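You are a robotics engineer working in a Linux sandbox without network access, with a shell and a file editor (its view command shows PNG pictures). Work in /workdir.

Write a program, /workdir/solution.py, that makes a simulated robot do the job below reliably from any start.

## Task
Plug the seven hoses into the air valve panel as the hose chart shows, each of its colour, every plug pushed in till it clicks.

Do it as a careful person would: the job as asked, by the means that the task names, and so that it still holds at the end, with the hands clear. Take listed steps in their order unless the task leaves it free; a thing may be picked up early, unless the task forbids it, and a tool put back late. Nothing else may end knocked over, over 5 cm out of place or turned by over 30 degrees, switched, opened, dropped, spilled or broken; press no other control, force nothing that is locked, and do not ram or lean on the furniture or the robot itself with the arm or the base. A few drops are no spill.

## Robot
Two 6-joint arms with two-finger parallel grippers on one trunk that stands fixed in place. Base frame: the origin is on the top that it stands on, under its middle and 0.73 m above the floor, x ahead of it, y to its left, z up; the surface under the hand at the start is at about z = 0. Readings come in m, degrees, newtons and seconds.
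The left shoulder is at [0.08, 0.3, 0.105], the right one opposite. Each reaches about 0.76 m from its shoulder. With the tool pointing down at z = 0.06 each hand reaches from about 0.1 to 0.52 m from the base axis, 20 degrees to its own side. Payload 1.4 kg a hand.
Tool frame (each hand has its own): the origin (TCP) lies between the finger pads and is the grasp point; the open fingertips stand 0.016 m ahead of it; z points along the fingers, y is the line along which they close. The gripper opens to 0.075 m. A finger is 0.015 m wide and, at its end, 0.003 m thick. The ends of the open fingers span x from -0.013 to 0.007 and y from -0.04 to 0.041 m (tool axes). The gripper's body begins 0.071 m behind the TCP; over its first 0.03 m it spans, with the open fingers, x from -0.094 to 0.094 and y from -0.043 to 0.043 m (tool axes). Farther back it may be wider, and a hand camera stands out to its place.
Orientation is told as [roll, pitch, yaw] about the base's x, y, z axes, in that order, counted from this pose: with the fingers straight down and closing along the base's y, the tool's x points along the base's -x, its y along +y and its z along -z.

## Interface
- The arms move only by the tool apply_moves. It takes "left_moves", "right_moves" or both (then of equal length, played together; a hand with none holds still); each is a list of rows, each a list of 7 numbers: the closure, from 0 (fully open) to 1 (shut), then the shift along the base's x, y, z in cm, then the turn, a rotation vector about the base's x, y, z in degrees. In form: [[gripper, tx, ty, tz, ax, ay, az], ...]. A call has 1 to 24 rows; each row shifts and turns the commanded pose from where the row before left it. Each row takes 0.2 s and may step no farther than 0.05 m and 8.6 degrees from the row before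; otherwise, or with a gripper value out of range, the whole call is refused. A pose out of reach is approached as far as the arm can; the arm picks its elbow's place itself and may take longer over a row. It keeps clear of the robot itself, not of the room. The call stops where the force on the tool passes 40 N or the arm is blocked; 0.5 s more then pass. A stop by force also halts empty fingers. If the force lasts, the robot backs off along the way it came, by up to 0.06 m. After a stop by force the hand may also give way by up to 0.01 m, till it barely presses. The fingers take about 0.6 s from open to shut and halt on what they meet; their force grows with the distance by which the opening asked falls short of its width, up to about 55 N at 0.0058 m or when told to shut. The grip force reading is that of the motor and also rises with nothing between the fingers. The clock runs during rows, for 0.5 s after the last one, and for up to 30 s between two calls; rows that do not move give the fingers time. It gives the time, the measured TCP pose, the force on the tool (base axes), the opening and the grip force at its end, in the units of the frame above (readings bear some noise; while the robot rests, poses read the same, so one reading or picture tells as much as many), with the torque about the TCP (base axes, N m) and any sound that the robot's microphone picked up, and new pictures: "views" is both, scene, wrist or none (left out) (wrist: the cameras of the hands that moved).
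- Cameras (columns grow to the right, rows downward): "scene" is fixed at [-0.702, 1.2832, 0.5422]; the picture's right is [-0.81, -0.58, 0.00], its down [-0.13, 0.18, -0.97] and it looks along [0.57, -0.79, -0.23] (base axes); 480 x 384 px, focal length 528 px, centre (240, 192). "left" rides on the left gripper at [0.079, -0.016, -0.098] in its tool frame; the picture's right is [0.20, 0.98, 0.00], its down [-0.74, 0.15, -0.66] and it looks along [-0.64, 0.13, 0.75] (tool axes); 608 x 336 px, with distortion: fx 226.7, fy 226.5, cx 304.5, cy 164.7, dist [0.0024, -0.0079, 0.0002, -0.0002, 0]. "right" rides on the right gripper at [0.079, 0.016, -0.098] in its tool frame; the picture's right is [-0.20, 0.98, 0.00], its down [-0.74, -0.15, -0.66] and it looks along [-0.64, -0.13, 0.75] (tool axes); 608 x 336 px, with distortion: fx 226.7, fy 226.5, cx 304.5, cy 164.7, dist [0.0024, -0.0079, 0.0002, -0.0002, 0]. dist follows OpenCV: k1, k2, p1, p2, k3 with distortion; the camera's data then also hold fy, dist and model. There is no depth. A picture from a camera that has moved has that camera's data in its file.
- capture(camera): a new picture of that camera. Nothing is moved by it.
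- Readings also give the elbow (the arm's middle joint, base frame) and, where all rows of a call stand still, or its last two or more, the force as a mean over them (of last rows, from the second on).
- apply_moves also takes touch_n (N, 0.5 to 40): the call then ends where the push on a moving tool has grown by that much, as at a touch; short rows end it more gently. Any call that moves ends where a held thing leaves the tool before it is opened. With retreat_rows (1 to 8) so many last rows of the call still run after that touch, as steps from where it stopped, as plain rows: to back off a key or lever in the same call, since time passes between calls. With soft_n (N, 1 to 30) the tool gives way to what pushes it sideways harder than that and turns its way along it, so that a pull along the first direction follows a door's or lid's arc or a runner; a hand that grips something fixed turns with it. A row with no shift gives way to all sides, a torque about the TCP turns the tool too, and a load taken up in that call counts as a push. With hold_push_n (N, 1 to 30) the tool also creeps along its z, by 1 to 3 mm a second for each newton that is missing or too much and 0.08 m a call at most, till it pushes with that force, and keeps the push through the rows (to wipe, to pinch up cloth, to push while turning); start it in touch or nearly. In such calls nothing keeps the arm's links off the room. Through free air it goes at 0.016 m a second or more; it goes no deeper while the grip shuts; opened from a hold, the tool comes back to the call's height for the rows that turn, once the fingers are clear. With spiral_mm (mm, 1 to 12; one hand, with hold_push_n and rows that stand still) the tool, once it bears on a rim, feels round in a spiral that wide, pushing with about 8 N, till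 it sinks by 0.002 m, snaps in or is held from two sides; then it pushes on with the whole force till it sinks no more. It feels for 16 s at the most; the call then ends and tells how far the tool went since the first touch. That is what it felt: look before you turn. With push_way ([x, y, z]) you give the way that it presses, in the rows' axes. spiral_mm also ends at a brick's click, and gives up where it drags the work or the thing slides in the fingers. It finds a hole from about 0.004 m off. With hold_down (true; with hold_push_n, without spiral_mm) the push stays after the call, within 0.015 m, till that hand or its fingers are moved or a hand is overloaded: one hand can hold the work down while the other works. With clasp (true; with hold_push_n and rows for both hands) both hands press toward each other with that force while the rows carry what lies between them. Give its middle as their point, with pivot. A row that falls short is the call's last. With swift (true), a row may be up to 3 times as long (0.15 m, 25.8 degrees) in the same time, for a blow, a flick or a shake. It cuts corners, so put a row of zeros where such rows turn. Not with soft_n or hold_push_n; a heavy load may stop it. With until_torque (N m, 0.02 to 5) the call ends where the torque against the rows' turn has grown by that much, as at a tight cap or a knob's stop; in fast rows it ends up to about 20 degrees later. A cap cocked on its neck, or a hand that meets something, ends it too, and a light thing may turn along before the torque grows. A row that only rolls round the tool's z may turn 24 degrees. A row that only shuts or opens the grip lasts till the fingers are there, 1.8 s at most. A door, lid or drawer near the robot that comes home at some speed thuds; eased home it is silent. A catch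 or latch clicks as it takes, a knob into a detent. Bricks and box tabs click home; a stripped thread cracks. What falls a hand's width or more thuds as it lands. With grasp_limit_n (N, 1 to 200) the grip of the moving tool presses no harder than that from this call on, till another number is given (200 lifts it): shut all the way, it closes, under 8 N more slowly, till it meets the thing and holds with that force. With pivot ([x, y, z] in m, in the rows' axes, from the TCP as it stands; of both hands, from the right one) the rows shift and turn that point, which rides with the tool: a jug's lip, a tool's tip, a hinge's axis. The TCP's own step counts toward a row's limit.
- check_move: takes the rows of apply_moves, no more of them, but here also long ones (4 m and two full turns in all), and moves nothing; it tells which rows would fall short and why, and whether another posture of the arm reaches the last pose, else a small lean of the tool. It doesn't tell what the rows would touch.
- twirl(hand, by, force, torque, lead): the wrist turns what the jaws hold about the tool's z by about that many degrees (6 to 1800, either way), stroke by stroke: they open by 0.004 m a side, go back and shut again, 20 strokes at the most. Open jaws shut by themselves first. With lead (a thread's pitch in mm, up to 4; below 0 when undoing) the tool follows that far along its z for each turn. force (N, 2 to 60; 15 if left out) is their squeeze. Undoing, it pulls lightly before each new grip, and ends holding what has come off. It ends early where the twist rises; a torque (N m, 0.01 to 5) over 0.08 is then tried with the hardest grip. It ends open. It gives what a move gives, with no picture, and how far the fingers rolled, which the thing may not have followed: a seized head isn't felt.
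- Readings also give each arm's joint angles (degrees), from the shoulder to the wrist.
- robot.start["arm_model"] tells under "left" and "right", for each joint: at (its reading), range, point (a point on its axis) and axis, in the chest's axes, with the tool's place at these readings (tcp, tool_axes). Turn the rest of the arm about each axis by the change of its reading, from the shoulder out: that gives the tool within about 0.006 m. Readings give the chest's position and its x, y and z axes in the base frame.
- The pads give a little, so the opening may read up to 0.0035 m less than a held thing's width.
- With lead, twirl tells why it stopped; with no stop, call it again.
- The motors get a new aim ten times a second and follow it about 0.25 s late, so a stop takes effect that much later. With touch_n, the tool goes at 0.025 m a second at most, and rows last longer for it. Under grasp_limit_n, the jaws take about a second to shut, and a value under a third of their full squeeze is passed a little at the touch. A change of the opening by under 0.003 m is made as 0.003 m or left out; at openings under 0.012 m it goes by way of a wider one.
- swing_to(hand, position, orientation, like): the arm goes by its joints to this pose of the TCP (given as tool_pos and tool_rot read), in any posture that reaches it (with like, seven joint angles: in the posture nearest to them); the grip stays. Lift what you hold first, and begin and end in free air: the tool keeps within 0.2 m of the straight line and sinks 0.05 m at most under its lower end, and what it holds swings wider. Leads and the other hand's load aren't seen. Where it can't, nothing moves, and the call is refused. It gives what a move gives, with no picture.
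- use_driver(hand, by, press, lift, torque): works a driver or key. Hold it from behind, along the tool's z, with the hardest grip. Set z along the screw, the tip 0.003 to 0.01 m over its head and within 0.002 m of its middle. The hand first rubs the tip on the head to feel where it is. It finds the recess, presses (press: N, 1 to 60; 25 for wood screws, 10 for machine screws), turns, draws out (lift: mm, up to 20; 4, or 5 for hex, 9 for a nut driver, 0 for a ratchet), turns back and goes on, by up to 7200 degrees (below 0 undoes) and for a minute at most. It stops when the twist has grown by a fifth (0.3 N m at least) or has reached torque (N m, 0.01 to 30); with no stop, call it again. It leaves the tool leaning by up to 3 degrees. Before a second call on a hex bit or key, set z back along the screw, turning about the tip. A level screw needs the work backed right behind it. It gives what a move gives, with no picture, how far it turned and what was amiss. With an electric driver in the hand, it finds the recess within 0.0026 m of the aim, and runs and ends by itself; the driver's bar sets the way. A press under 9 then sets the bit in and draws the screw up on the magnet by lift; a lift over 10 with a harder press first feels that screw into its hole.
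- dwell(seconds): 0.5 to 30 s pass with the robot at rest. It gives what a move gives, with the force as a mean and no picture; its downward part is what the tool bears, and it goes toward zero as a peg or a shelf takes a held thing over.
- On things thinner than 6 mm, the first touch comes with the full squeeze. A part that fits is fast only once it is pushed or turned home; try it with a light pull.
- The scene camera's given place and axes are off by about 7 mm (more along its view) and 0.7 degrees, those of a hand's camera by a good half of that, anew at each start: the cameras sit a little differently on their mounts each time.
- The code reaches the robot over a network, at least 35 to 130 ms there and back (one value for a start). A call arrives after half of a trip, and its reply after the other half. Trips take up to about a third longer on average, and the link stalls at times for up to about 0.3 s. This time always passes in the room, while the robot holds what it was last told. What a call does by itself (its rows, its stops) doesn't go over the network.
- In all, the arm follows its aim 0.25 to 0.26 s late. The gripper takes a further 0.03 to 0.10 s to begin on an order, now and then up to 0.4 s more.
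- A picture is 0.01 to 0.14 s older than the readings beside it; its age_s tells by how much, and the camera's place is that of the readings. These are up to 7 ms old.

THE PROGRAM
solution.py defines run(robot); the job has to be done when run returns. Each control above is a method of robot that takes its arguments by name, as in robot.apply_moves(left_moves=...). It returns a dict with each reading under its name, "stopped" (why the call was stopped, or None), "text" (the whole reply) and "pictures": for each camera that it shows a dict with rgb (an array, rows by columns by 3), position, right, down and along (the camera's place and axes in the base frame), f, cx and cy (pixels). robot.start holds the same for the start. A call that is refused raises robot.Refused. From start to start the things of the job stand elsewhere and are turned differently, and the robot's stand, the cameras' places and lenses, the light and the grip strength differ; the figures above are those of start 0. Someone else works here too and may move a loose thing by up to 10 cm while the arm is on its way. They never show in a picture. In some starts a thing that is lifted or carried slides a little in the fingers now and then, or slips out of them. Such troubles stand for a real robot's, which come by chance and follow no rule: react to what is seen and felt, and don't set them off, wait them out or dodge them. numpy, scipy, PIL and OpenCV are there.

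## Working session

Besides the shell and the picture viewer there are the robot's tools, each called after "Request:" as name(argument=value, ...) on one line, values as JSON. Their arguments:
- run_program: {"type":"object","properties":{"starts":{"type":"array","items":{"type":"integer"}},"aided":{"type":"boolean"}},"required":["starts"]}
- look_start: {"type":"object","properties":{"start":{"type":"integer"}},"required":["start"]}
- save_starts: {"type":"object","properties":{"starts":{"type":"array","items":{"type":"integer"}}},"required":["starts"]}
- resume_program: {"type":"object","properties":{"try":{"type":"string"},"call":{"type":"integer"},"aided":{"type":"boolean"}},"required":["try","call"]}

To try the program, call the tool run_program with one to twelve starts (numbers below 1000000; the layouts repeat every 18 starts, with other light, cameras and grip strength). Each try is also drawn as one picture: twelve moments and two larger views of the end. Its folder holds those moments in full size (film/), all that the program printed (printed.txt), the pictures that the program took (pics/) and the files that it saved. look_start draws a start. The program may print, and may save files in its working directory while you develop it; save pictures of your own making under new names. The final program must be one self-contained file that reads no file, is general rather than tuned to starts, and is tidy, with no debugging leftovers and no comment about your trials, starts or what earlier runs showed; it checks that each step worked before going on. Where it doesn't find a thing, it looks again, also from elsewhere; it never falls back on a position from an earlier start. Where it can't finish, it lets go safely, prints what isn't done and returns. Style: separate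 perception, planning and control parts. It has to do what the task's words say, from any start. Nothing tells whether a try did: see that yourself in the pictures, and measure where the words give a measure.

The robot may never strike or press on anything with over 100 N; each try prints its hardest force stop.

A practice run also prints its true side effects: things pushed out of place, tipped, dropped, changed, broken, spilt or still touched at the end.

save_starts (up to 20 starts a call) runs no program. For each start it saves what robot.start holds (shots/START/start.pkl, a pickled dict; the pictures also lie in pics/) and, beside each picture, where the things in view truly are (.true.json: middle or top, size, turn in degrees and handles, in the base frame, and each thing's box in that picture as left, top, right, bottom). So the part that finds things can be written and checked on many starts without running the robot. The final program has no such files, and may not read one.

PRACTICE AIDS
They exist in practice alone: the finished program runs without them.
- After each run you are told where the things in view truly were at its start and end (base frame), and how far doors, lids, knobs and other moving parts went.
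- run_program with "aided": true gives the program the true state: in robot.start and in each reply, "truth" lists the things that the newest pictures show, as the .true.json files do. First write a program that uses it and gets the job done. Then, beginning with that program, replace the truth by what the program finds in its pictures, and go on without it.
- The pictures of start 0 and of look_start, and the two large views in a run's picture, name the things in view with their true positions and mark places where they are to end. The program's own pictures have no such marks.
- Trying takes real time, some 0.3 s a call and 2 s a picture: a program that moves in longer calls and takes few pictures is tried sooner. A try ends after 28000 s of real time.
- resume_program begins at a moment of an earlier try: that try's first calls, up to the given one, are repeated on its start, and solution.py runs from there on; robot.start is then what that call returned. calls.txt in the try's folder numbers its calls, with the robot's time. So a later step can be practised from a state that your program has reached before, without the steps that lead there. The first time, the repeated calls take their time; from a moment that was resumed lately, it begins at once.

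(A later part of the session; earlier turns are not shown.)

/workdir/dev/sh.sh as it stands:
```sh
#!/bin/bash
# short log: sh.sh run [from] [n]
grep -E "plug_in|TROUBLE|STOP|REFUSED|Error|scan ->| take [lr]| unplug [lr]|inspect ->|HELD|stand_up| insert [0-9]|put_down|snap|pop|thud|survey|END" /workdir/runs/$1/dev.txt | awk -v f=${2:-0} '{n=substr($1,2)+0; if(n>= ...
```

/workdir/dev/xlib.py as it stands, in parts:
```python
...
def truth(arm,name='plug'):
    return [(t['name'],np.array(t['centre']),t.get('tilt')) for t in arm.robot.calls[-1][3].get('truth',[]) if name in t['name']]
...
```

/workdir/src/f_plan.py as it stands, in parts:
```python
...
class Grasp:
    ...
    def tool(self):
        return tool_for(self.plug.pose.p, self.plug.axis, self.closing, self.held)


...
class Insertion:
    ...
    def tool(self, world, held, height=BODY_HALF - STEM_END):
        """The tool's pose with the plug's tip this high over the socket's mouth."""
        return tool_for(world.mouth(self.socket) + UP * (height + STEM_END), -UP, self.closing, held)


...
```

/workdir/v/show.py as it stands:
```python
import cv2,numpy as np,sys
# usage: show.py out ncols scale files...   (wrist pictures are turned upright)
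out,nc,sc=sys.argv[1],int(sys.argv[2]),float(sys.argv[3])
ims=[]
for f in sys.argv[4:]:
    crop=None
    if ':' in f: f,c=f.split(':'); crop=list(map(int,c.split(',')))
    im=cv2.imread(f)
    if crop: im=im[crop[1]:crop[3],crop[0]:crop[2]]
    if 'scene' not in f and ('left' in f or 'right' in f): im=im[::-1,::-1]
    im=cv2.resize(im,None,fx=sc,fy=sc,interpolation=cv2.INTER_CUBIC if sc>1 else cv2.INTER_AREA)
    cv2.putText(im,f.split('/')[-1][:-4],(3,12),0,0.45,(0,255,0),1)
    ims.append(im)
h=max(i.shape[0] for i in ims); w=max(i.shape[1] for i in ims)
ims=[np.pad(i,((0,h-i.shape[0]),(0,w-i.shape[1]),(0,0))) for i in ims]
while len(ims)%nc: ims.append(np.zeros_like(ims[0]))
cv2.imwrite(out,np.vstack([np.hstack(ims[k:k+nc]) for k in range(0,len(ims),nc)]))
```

Request:
run_program(starts=[38,46,52,36], aided=true)

```text
start 38: the program ran to its end; ended at 2141 s after 1225 calls; force stops 1, the hardest at 40 N; side effects: none; picture: runs/033_start38/film.png
truly, at the start (base frame, m): blue air hose middle [0.168, 0.238, 0.003]; blue hose plug middle [0.195, 0.161, 0.006], turned 164.0 degrees; blue air hose middle [0.213, -0.31, 0.003]; blue hose plug middle [0.209, -0.228, 0.006], turned 150.0 degrees; blue air hose middle [0.33, -0.332, 0.003]; blue hose plug middle [0.354, -0.254, 0.006], turned 150.0 degrees; yellow air hose middle [0.277, 0.346, 0.003]; yellow hose plug middle [0.281, 0.24, 0.006], turned 162.0 degrees; yellow hose plug middle [0.324, 0.251, 0.006], turned 170.0 degrees; yellow air hose middle [0.393, -0.353, 0.003]; yellow hose plug middle [0.399, -0.247, 0.006], turned 136.0 degrees; yellow hose plug middle [0.442, -0.259, 0.006], turned 138.0 degrees; red air hose middle [0.456, 0.354, 0.003]; red hose plug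 middle [0.422, 0.269, 0.006], turned 147.0 degrees; red hose plug middle [0.466, 0.263, 0.006], turned 151.0 degrees; red air hose middle [0.566, 0.288, 0.003]
truly, at the end (base frame, m): blue air hose middle [0.302, -0.073, 0.118]; blue hose plug middle [0.283, -0.022, 0.049], turned -37.0 degrees; blue hose plug middle [0.329, -0.115, 0.049], turned 141.0 degrees; blue air hose middle [0.335, 0.039, 0.077]; blue hose plug middle [0.345, 0.02, 0.049], turned 20.0 degrees; blue hose plug middle [0.283, 0.02, 0.049], turned -115.0 degrees; blue air hose middle [0.3, 0.136, 0.067]; blue hose plug middle [0.283, 0.062, 0.049], turned -87.0 degrees; blue hose plug middle [0.33, 0.155, 0.049], turned 82.0 degrees; yellow air hose middle [0.35, 0.059, 0.061]; yellow hose plug middle [0.375, 0.155, 0.049], turned -110.0 degrees; yellow hose plug middle [0.363, -0.046, 0.049], turned 99.0 degrees; yellow air hose middle [0.357, 0.005, 0.071]; yellow hose plug middle [0.375, -0.115, 0.049], turned 139.0 degrees; yellow hose plug middle [0.363, 0.086, 0.049], turned -15.0 degrees; red air hose middle [0.263, 0.079, 0.023]
Hose 12-14: no red plug can be reached; trying again.
Hose 12-14: the plug does not sit well in the fingers; trying again.
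Hose 12-14: the fingers did not get down to the plug; trying again.
Hose 12-14: the left arm was held up; trying again.
Hose 12-14: no free way for the left hand; trying again.
Hose 12-14: the plug did not click in socket 1; trying again.
Hose 12-14: no free way for the right hand; trying again.
Hose 12-14: the plug did not click in socket 6; trying again.
Hose 12-14: the left arm was held up; trying again.
Hose 7-8: no free way for the right hand; trying again.
Hose 7-8: the yellow plug is no longer where it was; trying again.
Hose 7-8: the plug did not click in socket 8; trying again.
Hose 7-8: the plug did not click in socket 8; trying again.
Hose 2-9: no free way for the right hand; trying again.
Hose 1-4: the plug could not be brought upright; trying again.
Hose 1-4: the blue plug keeps moving away; trying again.
Hose 3-6: the blue plug is no longer where it was; trying again.
Hose 3-6: no free way for the left hand; trying again.
Hose 3-6: no free way for the left hand; trying again.
Hose 3-6: no free way for the left hand; trying again.
Hose 3-6: no free way for the left hand; trying again.
Hose 3-6: no free way for the left hand; trying again.
Hose 3-6: no free way for the left hand; trying again.
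Hose 3-6: no free way for the left hand; trying again.
Hose 3-6: no free way for the left hand; trying again.
Hose 12-14: no red plug can be reached; trying again.
Hose 12-14: no red plug can be reached; trying again.
Hose 12-14: no red plug can be reached; trying again.
Hose 12-14: no red plug can be reached; trying again.
Hose 12-14: no red plug can be reached; trying again.
Hose 12-14: no red plug can be reached; trying again.
Hose 12-14: no red plug can be reached; trying again.
Hose 12-14: no red plug can be reached; trying again.
Hose 12-14: no red plug can be reached; trying again.
^^^^^^^^^^^^^^^^^^^^^^^^^^^^^^^^^^^^^^^^^^^^^^^^^^^^^
    return sqrt(add.reduce(s, axis=axis, keepdims=keepdims))
                ~~~~~~~~~~^^^^^^^^^^^^^^^^^^^^^^^^^^^^^^^^^
numpy.exceptions.AxisError: axis 1 is out of bounds for array of dimension 1

start 46: the program ran to its end; ended at 2185 s after 1341 calls; force stops 2, the hardest at 40 N; side effects: none; picture: runs/033_start46/film.png
truly, at the start (base frame, m): blue air hose middle [0.121, -0.056, 0.003]; blue hose plug middle [0.14, -0.136, 0.006], turned -174.0 degrees; blue hose plug middle [0.18, -0.114, 0.006], turned -170.0 degrees; blue air hose middle [0.241, -0.576, 0.003]; blue hose plug middle [0.18, -0.521, 0.006], turned 160.0 degrees; blue hose plug middle [0.218, -0.497, 0.006], turned 163.0 degrees; blue air hose middle [0.271, -0.606, 0.005]; blue hose plug middle [0.266, -0.524, 0.007], turned 172.0 degrees; blue hose plug middle [0.309, -0.534, 0.007], turned 167.0 degrees; yellow air hose middle [0.32, 0.073, 0.003]; yellow air hose middle [0.375, -0.612, 0.003]; yellow hose plug middle [0.344, -0.51, 0.006], turned 157.0 degrees; yellow hose plug middle [0.389, -0.506, 0.006], turned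 159.0 degrees; red air hose middle [0.441, 0.079, 0.003]; red hose plug middle [0.439, -0.013, 0.006], turned 143.0 degrees; red air hose middle [0.633, 0.013, 0.003]
truly, at the end (base frame, m): blue air hose middle [0.321, -0.282, 0.121]; blue hose plug middle [0.345, -0.28, 0.05], turned -110.0 degrees; blue hose plug middle [0.283, -0.28, 0.049], turned -102.0 degrees; blue air hose middle [0.313, -0.208, 0.065]; blue hose plug middle [0.282, -0.239, 0.053], turned 61.0 degrees; blue hose plug middle [0.33, -0.145, 0.049], turned -32.0 degrees; blue air hose middle [0.285, -0.384, 0.113]; blue hose plug middle [0.33, -0.415, 0.049], turned -81.0 degrees; blue hose plug middle [0.283, -0.322, 0.049], turned 140.0 degrees; yellow air hose middle [0.336, -0.232, 0.064]; yellow hose plug middle [0.363, -0.346, 0.049], turned -162.0 degrees; yellow air hose middle [0.368, -0.288, 0.069]; yellow hose plug middle [0.363, -0.214, 0.049], turned -52.0 degrees; yellow hose plug middle [0.375, -0.415, 0.049], turned -57.0 degrees; red air hose middle [0.405, -0.26, 0.088]; red hose plug middle [0.46, -0.285, 0.049], turned -89.0 degrees
Hose 11-13: the fingers did not get down to the plug; trying again.
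Hose 11-13: the fingers did not get down to the plug; trying again.
Hose 11-13: the fingers did not get down to the plug; trying again.
Hose 11-13: the fingers did not get down to the plug; trying again.
Hose 11-13: the fingers did not get down to the plug; trying again.
Hose 11-13: the fingers did not get down to the plug; trying again.
Hose 11-13: the fingers did not get down to the plug; trying again.
Hose 11-13: the fingers did not get down to the plug; trying again.
Hose 11-13: the fingers did not get down to the plug; trying again.
Hose 11-13: the fingers did not get down to the plug; trying again.
Hose 11-13: the plug could not be brought upright; trying again.
Hose 11-13: the plug could not be brought upright; trying again.
Hose 11-13: the right arm was held up; trying again.
Hose 11-13: the plug could not be brought upright; trying again.
Hose 11-13: the plug could not be brought upright; trying again.
All seven hoses are plugged in.

start 52: the program ran to its end; ended at 1563 s after 947 calls; force stops 5, the hardest at 40 N; side effects: none; picture: runs/033_start52/film.png
truly, at the start (base frame, m): blue air hose middle [0.06, 0.544, 0.003]; blue hose plug middle [0.078, 0.464, 0.006], turned -174.0 degrees; blue hose plug middle [0.117, 0.486, 0.006], turned -171.0 degrees; blue air hose middle [0.228, -0.032, 0.004]; blue hose plug middle [0.161, 0.015, 0.007], turned 39.0 degrees; blue hose plug middle [0.196, 0.043, 0.007], turned 39.0 degrees; blue air hose middle [0.242, -0.03, 0.006]; yellow air hose middle [0.294, 0.656, 0.003]; yellow hose plug middle [0.278, 0.55, 0.006], turned 152.0 degrees; yellow hose plug middle [0.323, 0.553, 0.006], turned 160.0 degrees; yellow air hose middle [0.371, -0.1, 0.003]; red air hose middle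 [0.402, 0.631, 0.003]; red hose plug middle [0.364, 0.547, 0.006], turned 144.0 degrees; red hose plug middle [0.408, 0.539, 0.006], turned 148.0 degrees; red air hose middle [0.51, 0.604, 0.003]; red hose plug middle [0.472, 0.521, 0.006], turned 145.0 degrees
truly, at the end (base frame, m): blue air hose middle [0.269, 0.364, 0.109]; blue hose plug middle [0.233, 0.312, 0.049], turned -115.0 degrees; blue hose plug middle [0.28, 0.405, 0.05], turned -106.0 degrees; blue air hose middle [0.229, 0.168, 0.109]; blue hose plug middle [0.28, 0.135, 0.049], turned 32.0 degrees; blue hose plug middle [0.233, 0.228, 0.049], turned 167.0 degrees; blue air hose middle [0.235, 0.26, 0.09]; blue hose plug middle [0.233, 0.27, 0.049], turned -82.0 degrees; blue hose plug middle [0.295, 0.27, 0.049], turned 121.0 degrees; yellow air hose middle [0.358, 0.298, 0.103]; yellow hose plug middle [0.313, 0.204, 0.049], turned 121.0 degrees; yellow hose plug middle [0.325, 0.405, 0.049], turned -93.0 degrees; yellow air hose middle [0.314, 0.237, 0.071]; yellow hose plug middle [0.325, 0.136, 0.05], turned -131.0 degrees; yellow hose plug middle [0.312, 0.336, 0.049], turned 27.0 degrees; red air hose middle [0.358, 0.372, 0.059]
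Hose 12-14: the other plug of the hose in socket 5 was not found; trying again.
Hose 11-13: the left arm was held up; trying again.
Hose 11-13: the fingers did not close on the plug's body; trying again.
Hose 11-13: the plug has slipped out; trying again.
Hose 11-13: the left arm was held up; trying again.
Hose 11-13: the left arm was held up; trying again.
Hose 11-13: the red plug is no longer where it was; trying again.
Hose 11-13: no red plug can be reached; trying again.
Hose 11-13: no red plug can be reached; trying again.
Hose 11-13: no red plug can be reached; trying again.
Hose 7-8: no yellow plug can be reached; trying again.
Hose 1-4: the fingers did not close on the plug's body; trying again.
Hose 3-6: the blue plug is no longer where it was; trying again.
Hose 11-13: no red plug can be reached; trying again.
Hose 11-13: no red plug can be reached; trying again.
Hose 11-13: no red plug can be reached; trying again.
Hose 11-13: no red plug can be reached; trying again.
Hose 11-13: no red plug can be reached; trying again.
Hose 11-13: no red plug can be reached; trying again.
Hose 11-13: no red plug can be reached; trying again.
Hose 11-13: no red plug can be reached; trying again.
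Hose 11-13: no red plug can be reached; trying again.
Hose 11-13: no red plug can be reached; trying again.
Hose 11-13: no red plug can be reached; trying again.
Hose 11-13: no red plug can be reached; trying again.
Hose 11-13: no red plug can be reached; trying again.
Hose 11-13: no red plug can be reached; trying again.
Hose 11-13: no red plug can be reached; trying again.
Hose 11-13: no red plug can be reached; trying again.
Hose 11-13: no red plug can be reached; trying again.
Hose 11-13: no red plug can be reached; trying again.
Not done: the red hose from socket 11 to 13.

start 36: the program ran to its end; ended at 1609 s after 904 calls; force stops 1, the hardest at 40 N; side effects: none; picture: runs/033_start36/film.png
truly, at the start (base frame, m): blue air hose middle [0.094, 0.084, 0.003]; blue air hose middle [0.15, -0.311, 0.003]; blue hose plug middle [0.151, -0.229, 0.006], turned 147.0 degrees; blue hose plug middle [0.195, -0.242, 0.006], turned 134.0 degrees; blue air hose middle [0.329, -0.396, 0.003]; blue hose plug middle [0.317, -0.315, 0.006], turned 156.0 degrees; blue hose plug middle [0.362, -0.321, 0.006], turned 143.0 degrees; yellow air hose middle [0.369, 0.246, 0.003]; yellow hose plug middle [0.355, 0.14, 0.006], turned 131.0 degrees; yellow air hose middle [0.431, -0.45, 0.003]; yellow hose plug middle [0.429, -0.344, 0.006], turned 141.0 degrees; yellow hose plug middle [0.473, -0.352, 0.006], turned 143.0 degrees; red air hose middle [0.417, 0.275, 0.017]; red hose plug middle [0.391, 0.189, 0.008], turned -17.0 degrees; red hose plug middle [0.447, 0.19, 0.007], turned 15.0 degrees; red air hose middle [0.489, 0.297, 0.003]
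truly, at the end (base frame, m): blue air hose middle [0.32, -0.054, 0.104]; blue hose plug middle [0.345, -0.08, 0.049], turned 51.0 degrees; blue hose plug middle [0.283, -0.08, 0.049], turned -115.0 degrees; blue air hose middle [0.302, 0.01, 0.121]; blue hose plug middle [0.33, 0.055, 0.049], turned -101.0 degrees; blue hose plug middle [0.283, -0.038, 0.049], turned -56.0 degrees; blue air hose middle [0.277, -0.182, 0.073]; blue hose plug middle [0.283, -0.122, 0.049], turned 126.0 degrees; yellow air hose middle [0.321, -0.028, 0.063]; yellow hose plug middle [0.363, -0.146, 0.05], turned -97.0 degrees; yellow hose plug middle [0.375, 0.055, 0.05], turned -100.0 degrees; yellow air hose middle [0.361, -0.115, 0.069]; yellow hose plug middle [0.375, -0.215, 0.049], turned -37.0 degrees; yellow hose plug middle [0.363, -0.014, 0.05], turned -17.0 degrees; red air hose middle [0.446, -0.089, 0.08]; red hose plug middle [0.46, -0.085, 0.049], turned -141.0 degrees
Hose 12-14: the plug has slipped out; trying again.
Hose 12-14: the red plug has moved; trying again.
Hose 12-14: the red plug keeps moving away; trying again.
Hose 12-14: no red plug can be reached; trying again.
Hose 11-13: the left arm was held up; trying again.
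Hose 2-9: the blue plug keeps moving away; trying again.
Hose 1-4: the right arm was held up; trying again.
Hose 1-4: the blue plug has moved; trying again.
All seven hoses are plugged in.
```

```bash
cd /workdir; W=150 dev/sh.sh 033_start38 | grep -v "STOP.*changed by as"
```

```text
[12] survey -> [4, 6, 8] dot True (23.7s)
[12] plug_in ==== ('red', (12, 14)), None, 0.0) sim 26 
[12] take left red [427. 271. 6.] ax[-1.4 -9.9 -0. ] sc 0.96 phi 170 along -11.0 lean 10
[19] stand_up [ 20. 162.] sense 1 slope 25 end 80
[27] insert 5 [376. 158. 72.] h -103 lean 11 land [376. 321. 10.]
[40] > heard: snap
[43] plug_in ==== ('red', (12, 14)), None, 0.0) sim 84 
[49] scan -> red [368. 202. 10.] ax[-9.2 3. -2.6] sc 0.74| truth d[-1. 0. 0.] tilt 74 (est 75) (21.9s)
[49] TROUBLE plug_in no red plug can be reached
[49] plug_in ==== ('red', (12, 14)), 5, 0.4) sim 95 
[49] unplug left from 5 phi 80 along -5.0 lean 10
[56] > heard: pop
[57] insert 5 [376. 155. 68.] h 30 lean 10 land [377. 321. 10.]
[69] > heard: snap
[72] plug_in ==== ('red', (12, 14)), None, 0.4) sim 140 
[78] scan -> red [398. 211. 10.] ax[ 0.1 9.5 -3.2] sc 0.94| truth d[-2. -2. 1.] tilt 72 (est 72) (23.7s)
[78] take left red [398. 211. 10.] ax[ 0.1 9.5 -3.2] sc 0.94 phi 170 along -11.0 lean 9
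[85] stand_up [ 80. 144.] sense 1 slope 25 end 80
[94] TROUBLE measure_held the plug does not sit well in the fingers
[94] put_down [419. 314. 70.] h 30 lean 0
[101] plug_in ==== ('red', (12, 14)), None, 0.8) sim 199 
[105] scan -> red [449. 202. 1.] ax[9.9 1.5 0.2] sc 0.77| truth d[-3. 1. 5.] tilt 90 (est 89) (12.0s)
[105] take left red [449. 202. 1.] ax[9.9 1.5 0.2] sc 0.77 phi 180 along -11.0 lean 9
[110] TROUBLE take the fingers did not get down to the plug
[112] plug_in ==== ('red', (12, 14)), None, 1.2000000000000002) sim 216 
[119] scan -> red [448. 204. 8.] ax[9.9 1.5 0.1] sc 0.79| truth d[-2. -0. -1.] tilt 90 (est 89) (26.9s)
[119] take left red [448. 204. 8.] ax[9.9 1.5 0.1] sc 0.79 phi 170 along -11.0 lean 20
[126] stand_up [-74. 162.] sense 1 slope 25 end 70
[132] STOP stopped in row 18 (left hand): the held thing left the tool; the comma
[132] HELD UP q [ 23.7 -2.4 120.1 57. 73.9 -67.2] goal [ 20.2 -4.1 122.3 56.4 69.5 -69.9] from [ 35.1 11. 115.7 63.6 100. -55.3] 21 "time_s: 258.5\nle
[132] TROUBLE run the left arm was held up
[132] put_down [419. 314. 70.] h -0 lean 0
[134] plug_in ==== ('red', (12, 14)), 5, 1.6) sim 262 
[134] unplug left from 5 phi 80 along -5.0 lean 10
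[145] > heard: pop
[146] insert 2 [284. 17. 67.] h 45 lean 10 land [143. 101. 10.]
[147] TROUBLE travel no free way for the left hand
[147] put_down [143. 101. 70.] h -90 lean 0
[153] plug_in ==== ('red', (12, 14)), None, 2.0) sim 310 
[155] survey -> [3, 6, 8] dot True (5.4s)
[156] take right red [147. 105. 7.] ax[-4.8 8.8 0. ] sc 0.86 phi 160 along -11.0 lean 20
[176] stand_up [-105. -60.] sense 1 slope 40 end 70
[185] insert 1 [281. 60. 64.] h 30 lean 20 land [168. -56. 10.]
[219] TROUBLE insert the plug did not click in socket 1
[219] put_down [168. -56. 70.] h 90 lean 0
[225] plug_in ==== ('red', (12, 14)), None, 2.4000000000000004) sim 432 
[231] TROUBLE travel no free way for the right hand
[231] plug_in ==== ('red', (12, 14)), None, 2.8000000000000003) sim 440 
[239] survey -> [2, 6, 8] dot True (19.6s)
[245] scan -> red [123. -73. 23.] ax[ 6.7 7.1 -2.3] sc 0.72| truth d[-2. 1. -1.] tilt 77 (est 77) (20.5s)
[245] take right red [123. -73. 23.] ax[ 6.7 7.1 -2.3] sc 0.72 phi 150 along -11.0 lean 19
[253] stand_up [-105. -131.] sense 1 slope 40 end 90
[261] insert 6 [ 330. -114. 76.] h 46 lean 2 land [188. -33. 10.]
[287] TROUBLE insert the plug did not click in socket 6
[287] put_down [167. -55. 70.] h 90 lean 0
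[293] plug_in ==== ('red', (12, 14)), None, 3.2) sim 544 
[295] survey -> [3, 5, 8] dot True (4.5s)
[296] take left red [169. -60. 7.] ax[-3.4 -9.4 -0.1] sc 0.96 phi 160 along -11.0 lean 20
[308] stand_up [-105. 60.] sense 1 slope 40 end 70
[314] STOP stopped in row 23 (left hand): the held thing left the tool; the comma
[314] HELD UP q [ 49.8 0.4 117.5 46.6 106.1 47.2] goal [ 50. 0.5 117.5 50.7 103.2 46.9] from [37.5 26.8 95.9 76.9 74.7 34.2] 21 "time_s: 595.9\nleft_t
[314] TROUBLE run the left arm was held up
[314] put_down [166. -55. 70.] h -60 lean 0
[316] plug_in ==== ('red', (11, 13)), None, 0.0) sim 599 
[316] take left red [539. 206. 6.] ax[ -0.6 -10. 0. ] sc 0.97 phi 0 along -11.0 lean 10
[323] stand_up [ 80. 144.] sense -1 slope 25 end 80
[331] insert 13 [459. 145. 69.] h 57 lean 7 land [377. 288. 10.]
[347] > heard: snap
[350] plug_in ==== ('red', (11, 13)), None, 0.0) sim 650 
[358] scan -> red [442. 207. 9.] ax[-8.6 4.3 -2.7] sc 0.81 (35.2s)
[358] take left red [442. 207. 9.] ax[-8.6 4.3 -2.7] sc 0.81 phi 0 along -11.0 lean 22
[373] stand_up [ 20. 162.] sense -1 slope 25 end 80
[382] insert 11 [386. 39. 72.] h 43 lean 25 land None
[403] > heard: snap
[406] plug_in ==== ('yellow', (5, 10)), None, 0.0) sim 736 
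[406] take left yellow [280. 242. 7.] ax[ 2.5 -9.7 0. ] sc 0.94 phi 170 along -11.0 lean 10
[414] stand_up [ -3. 162.] sense 1 slope 25 end 80
[422] insert 5 [375. 156. 72.] h -110 lean 11 land [316. 372. 10.]
[440] > heard: snap
[443] plug_in ==== ('yellow', (5, 10)), None, 0.0) sim 794 
[449] scan -> yellow [459. 373. 8.] ax[5.3 8.5 0.1] sc 0.68| truth d[-1. -1. -2.] tilt 90 (est 89) (19.2s)
[449] take left yellow [459. 373. 8.] ax[5.3 8.5 0.1] sc 0.68 phi 170 along -11.0 lean 11
[456] stand_up [-105. 12.] sense 1 slope 25 end 80
[464] stand_up [-105. 12.] sense 1 slope 70 end 70
[472] insert 10 [361. -47. 71.] h 3 lean 16 land None
[489] > heard: snap
[492] plug_in ==== ('yellow', (7, 8)), None, 0.0) sim 868 
[494] take right yellow [ 412. -262. 6.] ax[ 2.6 9.6 -0.1] sc 0.90 phi 170 along -11.0 lean 10
[501] stand_up [ 20. -162.] sense 1 slope 25 end 80
[509] insert 7 [ 374. -117. 71.] h 79 lean 10 land [180. -3. 10.]
[509] TROUBLE travel no free way for the right hand
[509] put_down [180. -3. 70.] h 90 lean 0
[515] plug_in ==== ('yellow', (7, 8)), None, 0.4) sim 914 
[517] survey -> [0, 4, 8] dot True (4.6s)
[517] take right yellow [ 445. -262. 7.] ax[ 2.6 9.7 -0. ] sc 0.96 phi 170 along -11.0 lean 10
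[519] TROUBLE take the yellow plug is no longer where it was
[521] plug_in ==== ('yellow', (7, 8)), None, 0.8) sim 924 
[553] survey -> [0, 2, 8] dot True (66.2s)
[572] scan -> none (94.3s)
[572] take right yellow [194. 3. 7.] ax[-3. 9.5 0. ] sc 0.99 phi 170 along -11.0 lean 13
[580] stand_up [ -3. -162.] sense 1 slope 25 end 80
[588] insert 7 [ 374. -116. 74.] h 48 lean 10 land [ 434. -333. 10.]
[606] > heard: snap
[609] plug_in ==== ('yellow', (7, 8)), None, 0.8) sim 1069 
[613] scan -> yellow [ 405. -201. 1.] ax[ 9.1 -4.2 -0.1] sc 0.88| truth d[ 1. -1. 5.] tilt 90 (est 89) (15.8s)
[613] take right yellow [ 405. -201. 1.] ax[ 9.1 -4.2 -0.1] sc 0.88 phi 180 along -11.0 lean 3
[620] stand_up [-105. -36.] sense 1 slope 25 end 70
[628] insert 8 [361. 86. 71.] h 165 lean 14 land None
[665] TROUBLE insert the plug did not click in socket 8
[665] put_down [ 150. -115. 70.] h 150 lean 0
[671] plug_in ==== ('yellow', (7, 8)), None, 1.2000000000000002) sim 1165 
[678] scan -> yellow [ 155. -112. 15.] ax[-9.4 -1. -3.4] sc 0.82| truth d[-0. -1. -3.] tilt 69 (est 70) (23.1s)
[679] take left yellow [ 155. -112. 15.] ax[-9.4 -1. -3.4] sc 0.82 phi 150 along -11.0 lean 10
[687] stand_up [-105. -12.] sense 1 slope 40 end 90
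[696] insert 8 [363. 87. 61.] h 74 lean 6 land None
[716] TROUBLE insert the plug did not click in socket 8
[716] put_down [158. -57. 70.] h -150 lean 0
[724] plug_in ==== ('yellow', (7, 8)), None, 1.6) sim 1270 
[728] scan -> yellow [221. -75. 9.] ax[ 9.8 -1.2 1.4] sc 0.91| truth d[-1. 1. -2.] tilt 97 (est 82) (12.8s)
[728] take left yellow [221. -75. 9.] ax[ 9.8 -1.2 1.4] sc 0.91 phi 10 along -11.0 lean 18
[736] stand_up [ -27. -162.] sense -1 slope 40 end 60
[745] stand_up [ -27. -162.] sense -1 slope 70 end 60
[753] stand_up [ -27. -162.] sense -1 slope 70 end 60
[761] insert 8 [356. 82. 68.] h 30 lean 47 land None
[790] > heard: snap
[793] plug_in ==== ('blue', (2, 9)), None, 0.0) sim 1380 
[794] take right blue [ 207. -231. 6.] ax[ 2.3 9.7 -0. ] sc 0.98 phi 170 along -11.0 lean 10
[802] stand_up [ -97. -162.] sense 1 slope 25 end 80
[810] insert 2 [283. 17. 71.] h 107 lean 16 land [162. 52. 10.]
[810] TROUBLE travel no free way for the right hand
[810] put_down [162. 52. 70.] h 90 lean 0
[816] plug_in ==== ('blue', (2, 9)), None, 0.4) sim 1427 
[818] survey -> [1, 0, 8] dot True (5.4s)
[818] take right blue [181. 13. 7.] ax[ 7.1 7. -0.1] sc 0.97 phi 170 along -11.0 lean 9
[825] stand_up [-105. -60.] sense 1 slope 25 end 80
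[833] insert 2 [282. 18. 70.] h 63 lean 12 land [175. 82. 10.]
[849] > heard: snap
[852] plug_in ==== ('blue', (2, 9)), None, 0.4) sim 1487 
[858] scan -> blue [219. 55. 16.] ax[ 2.2 8.4 -5.1] sc 0.70| truth d[-1. -5. 3.] tilt 49 (est 60) (17.6s)
[858] take right blue [219. 55. 16.] ax[ 2.2 8.4 -5.1] sc 0.70 phi 150 along -11.0 lean 9
[868] stand_up [-105. -60.] sense 1 slope 40 end 90
[876] insert 9 [344. 20. 66.] h 149 lean 1 land None
[890] > heard: snap
[893] plug_in ==== ('blue', (1, 4)), None, 0.0) sim 1554 
[893] take right blue [ 318. -271. 6.] ax[ 0.1 10. 0.1] sc 0.93 phi 160 along -11.0 lean 21
[900] stand_up [ -50. -162.] sense 1 slope 25 end 80
[902] stand_up [ -74. -162.] sense 1 slope 55 end 80
[910] stand_up [ -74. -162.] sense 1 slope 55 end 80
[918] stand_up [ -74. -162.] sense 1 slope 55 end 80
[926] stand_up [ -74. -162.] sense 1 slope 55 end 80
[934] stand_up [ -74. -162.] sense 1 slope 55 end 80
[942] put_down [162. 29. 70.] h 90 lean 0
[946] TROUBLE plug_in the plug could not be brought upright
[948] plug_in ==== ('blue', (1, 4)), None, 0.4) sim 1651 
[950] survey -> [1, 0, 5] dot True (5.1s)
[950] take right blue [163. 34. 7.] ax[ 5.2 8.5 -0. ] sc 1.00 phi 160 along -11.0 lean 20
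[957] stand_up [-105. 60.] sense 1 slope 25 end 80
[965] insert 1 [283. 60. 74.] h 92 lean 11 land [162. 29. 10.]
[979] > heard: snap
[982] plug_in ==== ('blue', (1, 4)), None, 0.4) sim 1707 
[988] scan -> blue [235. 27. 21.] ax[-6.4 3.1 -7. ] sc 0.77| truth d[-0. -3. 2.] tilt 52 (est 45) (22.8s)
[988] take right blue [235. 27. 21.] ax[-6.4 3.1 -7. ] sc 0.77 phi 130 along -11.0 lean 11
[1002] TROUBLE take the blue plug keeps moving away
[1004] plug_in ==== ('blue', (1, 4)), None, 0.8) sim 1743 
[1009] scan -> blue [235. 25. 24.] ax[-8.1 1.9 -5.5] sc 0.92| truth d[ 0. -0. -3.] tilt 58 (est 57) (20.6s)
[1011] take left blue [235. 25. 24.] ax[-8.1 1.9 -5.5] sc 0.92 phi 170 along -11.0 lean 35
[1019] stand_up [-105. 108.] sense 1 slope 25 end 80
[1028] insert 4 [329. 154. 68.] h 45 lean 10 land None
[1030] stand_up [-105. 131.] sense 1 slope 70 end 70
[1038] insert 4 [329. 154. 69.] h 32 lean 7 land None
[1051] > heard: snap
[1054] plug_in ==== ('blue', (3, 6)), None, 0.0) sim 1842 
[1055] take right blue [ 307. -257. 6.] ax[ 0.2 10. -0. ] sc 0.99 phi 170 along -11.0 lean 10
[1058] TROUBLE take the blue plug is no longer where it was
```

```bash
cd /workdir; cat > dev/s2.sh <<'E'
#!/bin/bash
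# very short log
grep -E "plug_in =|TROUBLE|STOP|REFUSED|Error|scan ->| take [lr]| unplug [lr]|stand_up| insert [0-9]|pop|thud|inspect ->|END" /workdir/runs/$1/dev.txt | grep -v "STOP.*changed by as" | awk -v f=${2:-0} '{n=substr($1,2)+0; if(n>=f)print}' | sed -E "s/plug_in ==== \(Hose\(colour='(.)[a-z]*', sockets=\(([0-9]+), ([0-9]+)\)\), ([A-Za-z0-9]+), [0-9.]+\) sim ([0-9]+).*/\n== \1\2-\3 t\5/; s/ \| p\[[^]]*\]//; s/ +/ /g; s/\| tool.*lean/L/; s/along -11.0//; s/\| truth.*\(est [0-9]+\)//; s/\([0-9.]+s\)//; s/ (red|blue|yellow)//; s/stand_up/su/; s/sense //; s/slope //; s/ end /\>/; s/insert/ins/; s/land None//; s/TROUBLE [a-z_]+/!!/; s/\. / /g; s/\.\]/]/g; s/(take [lr])[a-z]+ \[[^]]*\] ax\[[^]]*\] sc [0-9.]+/\1/; s/(ins [0-9]+) \[[^]]*\]/\1/; s/lean/L/; s/\[ /[/g" | cut -c1-90 | tr '\n' ' ' | sed 's/ *\[\([0-9]*\)\] *== /\n[\1] == /g' | sed -E 's/ \[[0-9]+\] (take|scan|su|ins|!!|>|STOP|unplug)/; \1/g' | head -${3:-200}; echo
E
chmod +x dev/s2.sh; dev/s2.sh 033_start38 1054; dev/s2.sh 033_start36
```

```text
[1054] == b3-6 t1842; take r phi 170  L 10; !! the plug is no longer where it was
[1060] == b3-6 t1858; scan -> none ; take l phi 160  L 20; su [-105 -108] 1 25>80; ins 3 h -50 L 13 land [175 40 10]; !! no free way for the left hand
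[1119] == b3-6 t1966; take l phi 10  L 10; !! no free way for the left hand
[1121] == b3-6 t1967; !! no free way for the left hand
[1123] == b3-6 t1972; !! no free way for the left hand
[1125] == b3-6 t1974; !! no free way for the left hand
[1127] == b3-6 t1976; !! no free way for the left hand
[1129] == b3-6 t1978; !! no free way for the left hand
[1131] == b3-6 t1979; !! no free way for the left hand; inspect -> [1, 2, 4, 5, 7, 8, 9, 10, 11, 13]
[1135] == r12-14 t1984; !! no plug can be reached
[1135] == r12-14 t1984; !! no plug can be reached
[1135] == r12-14 t1984; !! no plug can be reached
[1135] == r12-14 t1984; !! no plug can be reached
[1135] == r12-14 t1984; !! no plug can be reached
[1135] == r12-14 t1984; !! no plug can be reached
[1135] == r12-14 t1984; !! no plug can be reached
[1135] == r12-14 t1984; !! no plug can be reached
[1135] == r12-14 t1984; !! no plug can be reached
[1135] == b3-6 t1984; take l phi 170  L 11; su [-105 -60] 1 25>80; ins 3 h -46 L 13 land [175 40 10]; STOP stopped in row 8 (left hand): the force on the tool passed its limit a
[1176] == b3-6 t2067; scan -> [237 22 22] ax[-6.1 -2.5 -7.5] sc 0.92 ; take l phi 150  L 22; su [-105 -108] 1 25>70; ins 6 h 1 L 27 ; inspect -> [1, 2, 3, 4, 5, 6, 7, 8, 9, 10, 11, 13]
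[1225] == r12-14 t2141 [1225] END sim 2141 real 5933 pics 303 

[10] == r12-14 t22; take l phi 170  L 10; su [-3 162] 1 25>80; ins 1 h -105 L 10 land [201 104 10]; ins 1 h -149 L 5 land [201 104 10]
[46] == r12-14 t96; scan -> [176 95 11] ax[-9.2 2.6 -3.1] sc 0.97 ; take r phi 160  L 3; su [-105 -60] 1 25>80; ins 12 h -0 L 10
[87] == r12-14 t172; unplug right from 1 phi 90 along -5.0 L 0; > heard: pop; ins 14 h 120 L 0 ; !! the plug has slipped out
[105] == r12-14 t214; scan -> [426 -221 22] ax[8.7 -1.8 -4.5] sc 0.67 ; take r phi 150  L 33; !! the plug has moved
[125] == r12-14 t254; scan -> [424 -220 24] ax[8.4 -1.7 -5.1] sc 0.91 ; take r phi 150  L 18; !! the plug keeps moving away
[148] == r12-14 t288; unplug right from 12 phi 80 along -5.0 L 10; > heard: pop; ins 6 h -15 L 10 land [186 -133 10]
[191] == r12-14 t361; scan -> [234 -221 9] ax[-5 -8.6 -1 ] sc 0.88 ; !! no plug can be reached
[197] == r12-14 t376; unplug right from 6 phi 70 along -5.0 L 20; > heard: pop; ins 6 h 60 L 20 land [247 -358 10]
[224] == r12-14 t432; scan -> [272 -292 10] ax[-9.6 -2.5 -1.2] sc 0.78 ; take r phi -10  L 17; su [20 -162] -1 25>70; ins 12 h -63 L 16
[266] == r12-14 t503; unplug right from 6 phi 100 along -5.0 L 10; > heard: pop; ins 14 h -60 L 10 ; ins 14 h -58 L 7
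[296] == r11-13 t545; take l phi 170  L 10; su [-3 162] 1 25>70; su [94 144] 1 70>60; ins 13 h -95 L 18 land [460 209 10]
[348] == r11-13 t628; scan -> [569 146 4] ax[9.7 0.7 -2.5] sc 0.82 ; take l phi 150  L 19; !! the left arm was held up
[357] == r11-13 t651; scan -> [572 148 2] ax[9.6 0.7 -2.5] sc 0.94 ; take l phi 140  L 25; su [-27 162] 1 40>70; ins 11 h -104 L 26
[398] == y5-10 t713; take l phi 170  L 11; su [-3 162] 1 25>80; ins 5 h -108 L 11 land [158 113 10]
[429] == y5-10 t764; scan -> [261 108 8] ax[-8.6 -5 -0.3] sc 0.92 ; take r phi -10  L 15; su [-50 162] -1 25>80; su [-105 -12] 1 70>80; su [-50 162] -1 55>80; ins 10 h 124 L 14
[481] == y7-8 t864; take r phi 0  L 5; su [20 -162] -1 25>80; ins 7 h -41 L 10 land [180 -103 10]
[515] == y7-8 t927; scan -> [243 -60 27] ax[-6.9 5.7 -4.5] sc 0.96 ; take r phi 160  L 22; su [-74 -162] 1 40>80; ins 8 h -16 L 32
[567] == b2-9 t1008; take r phi 0  L 4; su [-97 162] -1 25>80; ins 2 h 64 L 10 land [194 9 10]
[603] == b2-9 t1067; scan -> [242 7 26] ax[-1.3 2.5 -9.6] sc 0.94 ; take r phi 100 along -5.0 L 11; !! the plug keeps moving away
[628] == b2-9 t1104; scan -> [244 -18 26] ax[-0.1 0.5 -10 ] sc 0.95 ; take l phi 100  L 10; su [-105 -36] 1 55>70; ins 9 h 3 L 23 ; STOP stopped in row 8 (left hand): the force on the tool passed its limit a
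[683] == b1-4 t1193; take r phi 170  L 10; su [-97 -162] 1 25>80; ins 1 h 121 L 18 land [195 51 10]
[716] == b1-4 t1255; scan -> [249 -69 35] ax[0.2 1.2 -9.9] sc 0.81 ; take r phi 110  L 18; su [-105 108] 1 70>80; ins 4 h 150 L 3 ; !! the right arm was held up
[749] == b1-4 t1326; scan -> [235 -51 25] ax[3.3 -3.6 -8.7] sc 0.95 ; take r phi 90 along -5.0 L 29; !! the plug has moved
[763] == b1-4 t1354; scan -> [238 -44 18] ax[2.2 7.7 -5.9] sc 0.89 ; take r phi 150  L 32; su [-105 131] 1 25>80; su [-105 131] 1 55>80; ins 4 h -15 L 2
[813] == b3-6 t1438; take r phi 170  L 10; su [-50 -162] 1 25>80; ins 6 h 108 L 11 land [268 -323 10]
[845] == b3-6 t1494; scan -> [364 -255 25] ax[-2.7 -3.2 -9.1] sc 0.78 ; take r phi 130  L 19; su [-105 -108] 1 55>80; ins 3 h 79 L 15 ; inspect -> [1, 2, 3, 4, 5, 6, 7, 8, 9, 10, 11, 12, 13, 14]  [904] END sim 1609 real 4489 pics 210 
```

```bash
cd /workdir; dev/s2.sh 033_start46 | grep -v "did not get down"; dev/s2.sh 033_start52 | grep -v "t[0-9]*; !! no plug can be reached$"
```

```text
[14] == r12-14 t29; take r phi 0  L 6; su [94 144] -1 25>80; ins 3 h 62 L 15 land [165 -202 10]
[52] == r12-14 t94; scan -> [225 -117 7] ax[-1 10 -0.1] sc 0.97 ; take r phi 170  L 15; su [-105 12] 1 25>80; ins 12 h -58 L 20
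[92] == r12-14 t165; unplug right from 3 phi 100 along -5.0 L 10; > heard: pop; ins 14 h -90 L 10
[625] == y5-10 t1008; take r phi 0  L 1; su [20 162] -1 25>80; ins 5 h 104 L 28 land [215 16 10]
[663] == y5-10 t1063; scan -> [225 -31 8] ax[-9.9 1.1 -0.1] sc 0.90 ; take r phi 0  L 5; su [-97 162] -1 25>80; ins 10 h 59 L 24
[698] == y7-8 t1122; take r phi 0  L 2; su [20 -162] -1 25>80; ins 7 h -59 L 26 land [372 -638 10]; STOP stopped in row 8 (right hand): the force on the tool passed its limit
[731] == y7-8 t1175; scan -> [329 -601 8] ax[-7.7 -6.4 0.2] sc 0.90 ; take r phi 170  L 11; su [-105 -36] 1 25>80; ins 8 h 79 L 3
[769] == b2-9 t1242; take r phi 0  L 2; su [-97 162] -1 25>80; ins 2 h 74 L 26 land [192 -189 10]
[806] == b2-9 t1299; scan -> [241 -219 26] ax[0.7 1.1 -9.9] sc 0.86 ; take r phi 100  L 6; ins 9 h 120 L 12
[848] == b1-4 t1360; take r phi 0  L 1; su [-27 162] -1 25>80; ins 4 h -32 L 30 land [267 -35 10]
[882] == b1-4 t1424; scan -> [333 -88 17] ax[-6.1 6.2 -5 ] sc 0.86 ; take r phi 160  L 19; su [-105 108] 1 25>90; ins 1 h 104 L 8
[918] == b3-6 t1485; take r phi 0  L 2; su [-74 -162] -1 25>80; ins 6 h -75 L 24 land [265 -521 10]
[971] == b3-6 t1564; scan -> [359 -456 25] ax[-4.4 -1.5 -8.9] sc 0.69 ; take r phi 130  L 19; su [-105 -108] 1 70>90; su [-105 -108] 1 70>90; ins 3 h 93 L 15 ; STOP stopped in row 8 (right hand): the force on the tool passed its limit ; inspect -> [1, 2, 3, 4, 5, 6, 7, 8, 9, 10, 12, 14]
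[1046] == r11-13 t1689; scan -> none ; take r phi -20  L 26; !! the plug could not be brought upright
[1114] == r11-13 t1804; take r phi 10  L 11; su [80 144] -1 25>80; ins 13 h 93 L 9 land [376 -11 10]
[1172] == r11-13 t1880; scan -> [562 -31 4] ax[9.7 2.2 -0.7] sc 0.86 ; take r phi 150  L 26; !! the plug could not be brought upright
[1200] == r11-13 t1939; scan -> [441 45 11] ax[4.1 9.1 0.1] sc 0.88 ; take r phi 170  L 12; !! the right arm was held up
[1224] == r11-13 t1979; scan -> [445 42 11] ax[4.8 8.8 -0.5] sc 1.00 ; take l phi 0  L 6; !! the plug could not be brought upright
[1244] == r11-13 t2020; unplug right from 13 phi 80 along -5.0 L 10; > heard: pop; ins 13 h -60 L 10 land [376 -11 10]
[1280] == r11-13 t2075; scan -> [507 14 6] ax[7.6 6.5 0.5] sc 0.92 ; take r phi 160  L 23; !! the plug could not be brought upright
[1298] == r11-13 t2109; scan -> [410 33 10] ax[-4.9 8.7 -0.6] sc 0.92 ; take r phi 10  L 7; su [80 144] -1 40>90; ins 11 h 106 L 16 ; inspect -> [1, 2, 3, 4, 5, 6, 7, 8, 9, 10, 11, 12, 13, 14]  [1341] END sim 2185 real 5079 pics 405 

[13] == r12-14 t28; take l phi 0  L 2; su [20 162] -1 25>80; ins 5 h 102 L 21 land [206 521 10]
[46] == r12-14 t89; scan -> none ; !! the other plug of the hose in socket 5 was not found
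[66] == r12-14 t133; unplug left from 5 phi 80 along -5.0 L 10; > heard: pop; ins 5 h 60 L 10 land [206 520 10]
[91] == r12-14 t180; scan -> [468 526 9] ax[-1.5 -9.9 -0.7] sc 0.91 ; take l phi 10  L 12; su [109 144] -1 25>80; ins 12 h 70 L 5 ; STOP stopped in row 8 (left hand): the force on the tool passed its limit a
[134] == r12-14 t243; unplug left from 5 phi 90 along -5.0 L 0; > heard: pop; ins 14 h 90 L 0 ; STOP stopped in row 8 (left hand): the force on the tool passed its limit a
[212] == r11-13 t329; take l phi 180  L 11; su [-105 -36] 1 25>80; su [-105 131] 1 70>80; su [94 144] 1 70>80; ins 13 h -90 L 10 land [408 560 10]; !! the left arm was held up
[251] == r11-13 t404; take l phi 170  L 15; !! the fingers did not close on the plug's body
[269] == r11-13 t425; scan -> [372 324 24] ax[-4.8 7.5 -4.6] sc 0.94 ; take l phi 20  L 21; su [94 144] -1 25>80; !! the plug has slipped out
[335] == r11-13 t515; scan -> [364 441 16] ax[5.8 -8 -1.6] sc 0.67 ; take l phi 170  L 5; su [94 144] 1 25>90; ins 13 h -20 L 3 land [449 554 10]; !! the left arm was held up; !! the left arm was held up
[406] == r11-13 t618; take l phi 170  L 18; su [94 144] 1 25>90; ins 13 h 30 L 0 land [290 512 10]; !! the left arm was held up; !! the left arm was held up
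[435] == r11-13 t672; take l phi 170  L 19; !! the plug is no longer where it was
[458] == y5-10 t706; take l phi 0  L 4; su [20 162] -1 25>80; ins 5 h 87 L 28 land [321 628 10]
[490] == y5-10 t760; scan -> [247 610 10] ax[-7.1 7.1 -0.2] sc 0.72 ; take l phi 0  L 2; su [-97 162] -1 25>80; ins 10 h -20 L 11 ; STOP stopped in row 8 (left hand): the force on the tool passed its limit a
[531] == y7-8 t826; take l phi 0  L 1; su [-27 -162] -1 25>80; ins 7 h -118 L 27 land [102 134 10]; STOP stopped in row 12 (left hand): the force on the tool passed its limit
[571] == y7-8 t889; scan -> [273 84 9] ax[-10 0.2 0.3] sc 0.72 ; !! no plug can be reached
[578] == y7-8 t909; unplug left from 7 phi 80 along -5.0 L 10; > heard: pop; ins 7 h -45 L 10 land [327 -92 10]; STOP stopped in row 8 (left hand): the force on the tool passed its limit a
[605] == y7-8 t953; scan -> [217 53 9] ax[-9 -4.3 -0.8] sc 0.74 ; take l phi 170  L 6; su [-105 -60] 1 25>80; ins 8 h 45 L 10 ; su [-105 -36] 1 55>80; ins 8 h -0 L 10 ; ins 8 h 25 L 8
[664] == b2-9 t1071; take l phi 0  L 3; su [-74 -162] -1 25>80; ins 2 h -77 L 23 land [143 178 10]
[696] == b2-9 t1126; scan -> [193 191 16] ax[-8.7 -1.7 -4.6] sc 0.98 ; take l phi 160  L 17; su [-105 -60] 1 25>80; ins 9 h 71 L 13
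[742] == b1-4 t1205; take l phi 0  L 0; su [-74 162] -1 25>80; ins 4 h 74 L 25 land [214 511 10]
[774] == b1-4 t1257; scan -> [238 452 26] ax[-1.7 -1.5 -9.7] sc 0.58 ; take l phi 100 along -5.0 L 15; !! the fingers did not close on the plug's body
[789] == b1-4 t1287; scan -> [228 466 32] ax[-5.5 -2.6 -7.9] sc 0.55 ; take l phi 20  L 34; su [-97 162] -1 40>80; ins 1 h 60 L 2
[832] == b3-6 t1349; take l phi 0  L 3; !! the plug is no longer where it was
[837] == b3-6 t1362; take l phi 0  L 3; su [94 144] -1 25>80; ins 6 h 32 L 30 land [157 132 10]
[875] == b3-6 t1424; scan -> [310 199 95] ax[8.4 3.3 4.2] sc 0.89 ; take l phi 170  L 35; su [-105 -131] 1 25>80; su [-105 -131] 1 70>80; su [-105 -131] 1 70>80; ins 3 h 75 L 10 ; inspect -> [1, 2, 3, 4, 5, 6, 7, 8, 9, 10, 12, 14]
[937] == r11-13 t1526; !! no plug can be reached; inspect -> [1, 2, 3, 4, 5, 6, 7, 8, 9, 10, 12, 14]
[941] == r11-13 t1542; !! no plug can be reached; inspect -> [1, 2, 3, 4, 5, 6, 7, 8, 9, 10, 12, 14]  [947] END sim 1563 real 4355 pics 251 
```

View /workdir/runs/033_start36/film.png

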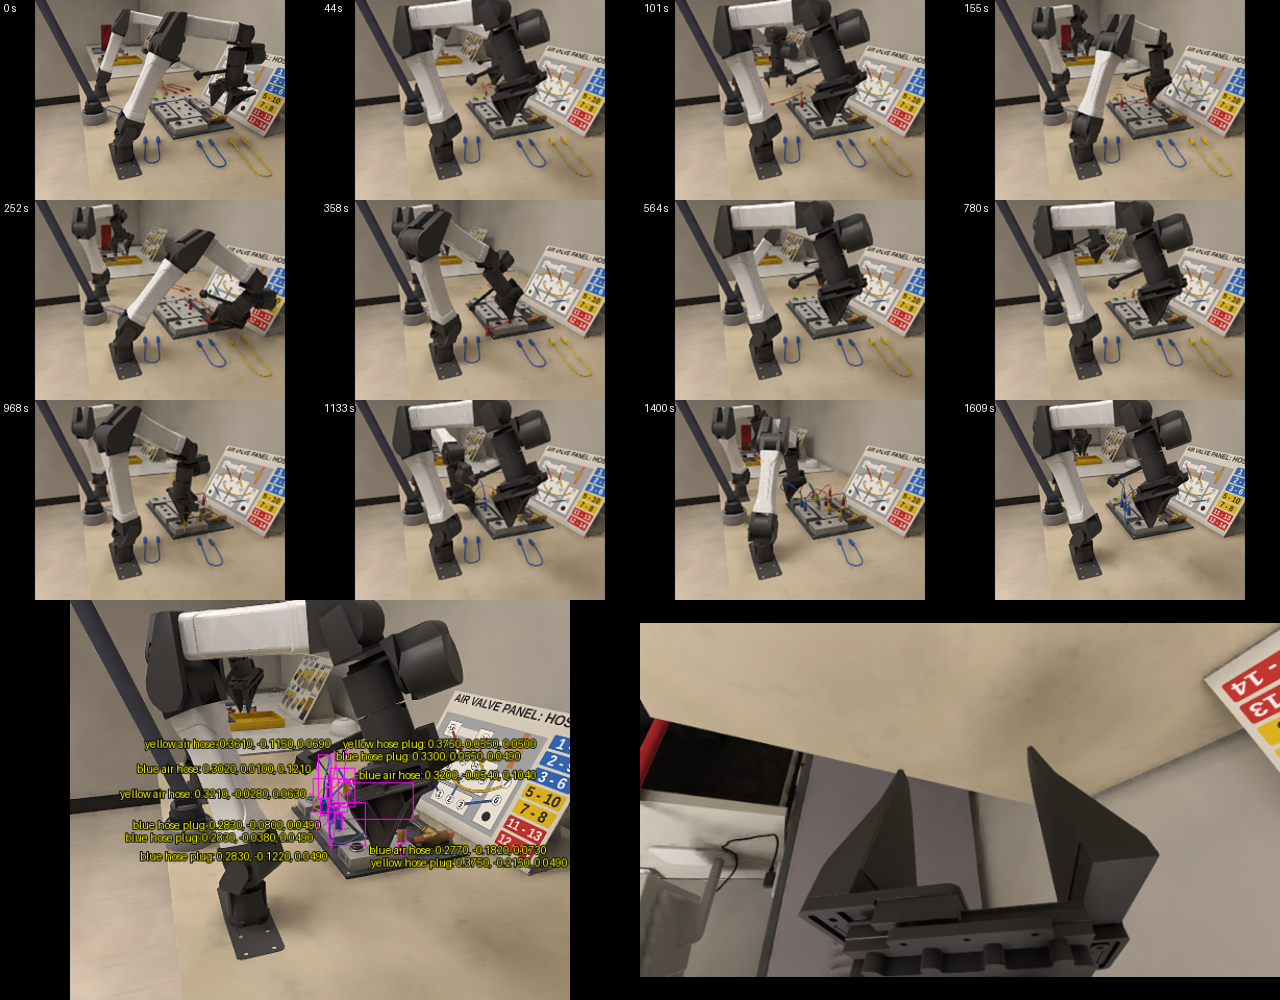

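```bash
cd /workdir; r=runs/033_start38; python3 v/show.py v/a.png 3 0.7 $(ls $r/p00{2[0-9],4[3-9],7[2-8]}_*.jpg 2>/dev/null | head -9) $(ls runs/033_start36/p0{60[4-9],71[7-9],72[0-2]}_*.jpg 2>/dev/null | head -6)
```

```text
(no output)
```

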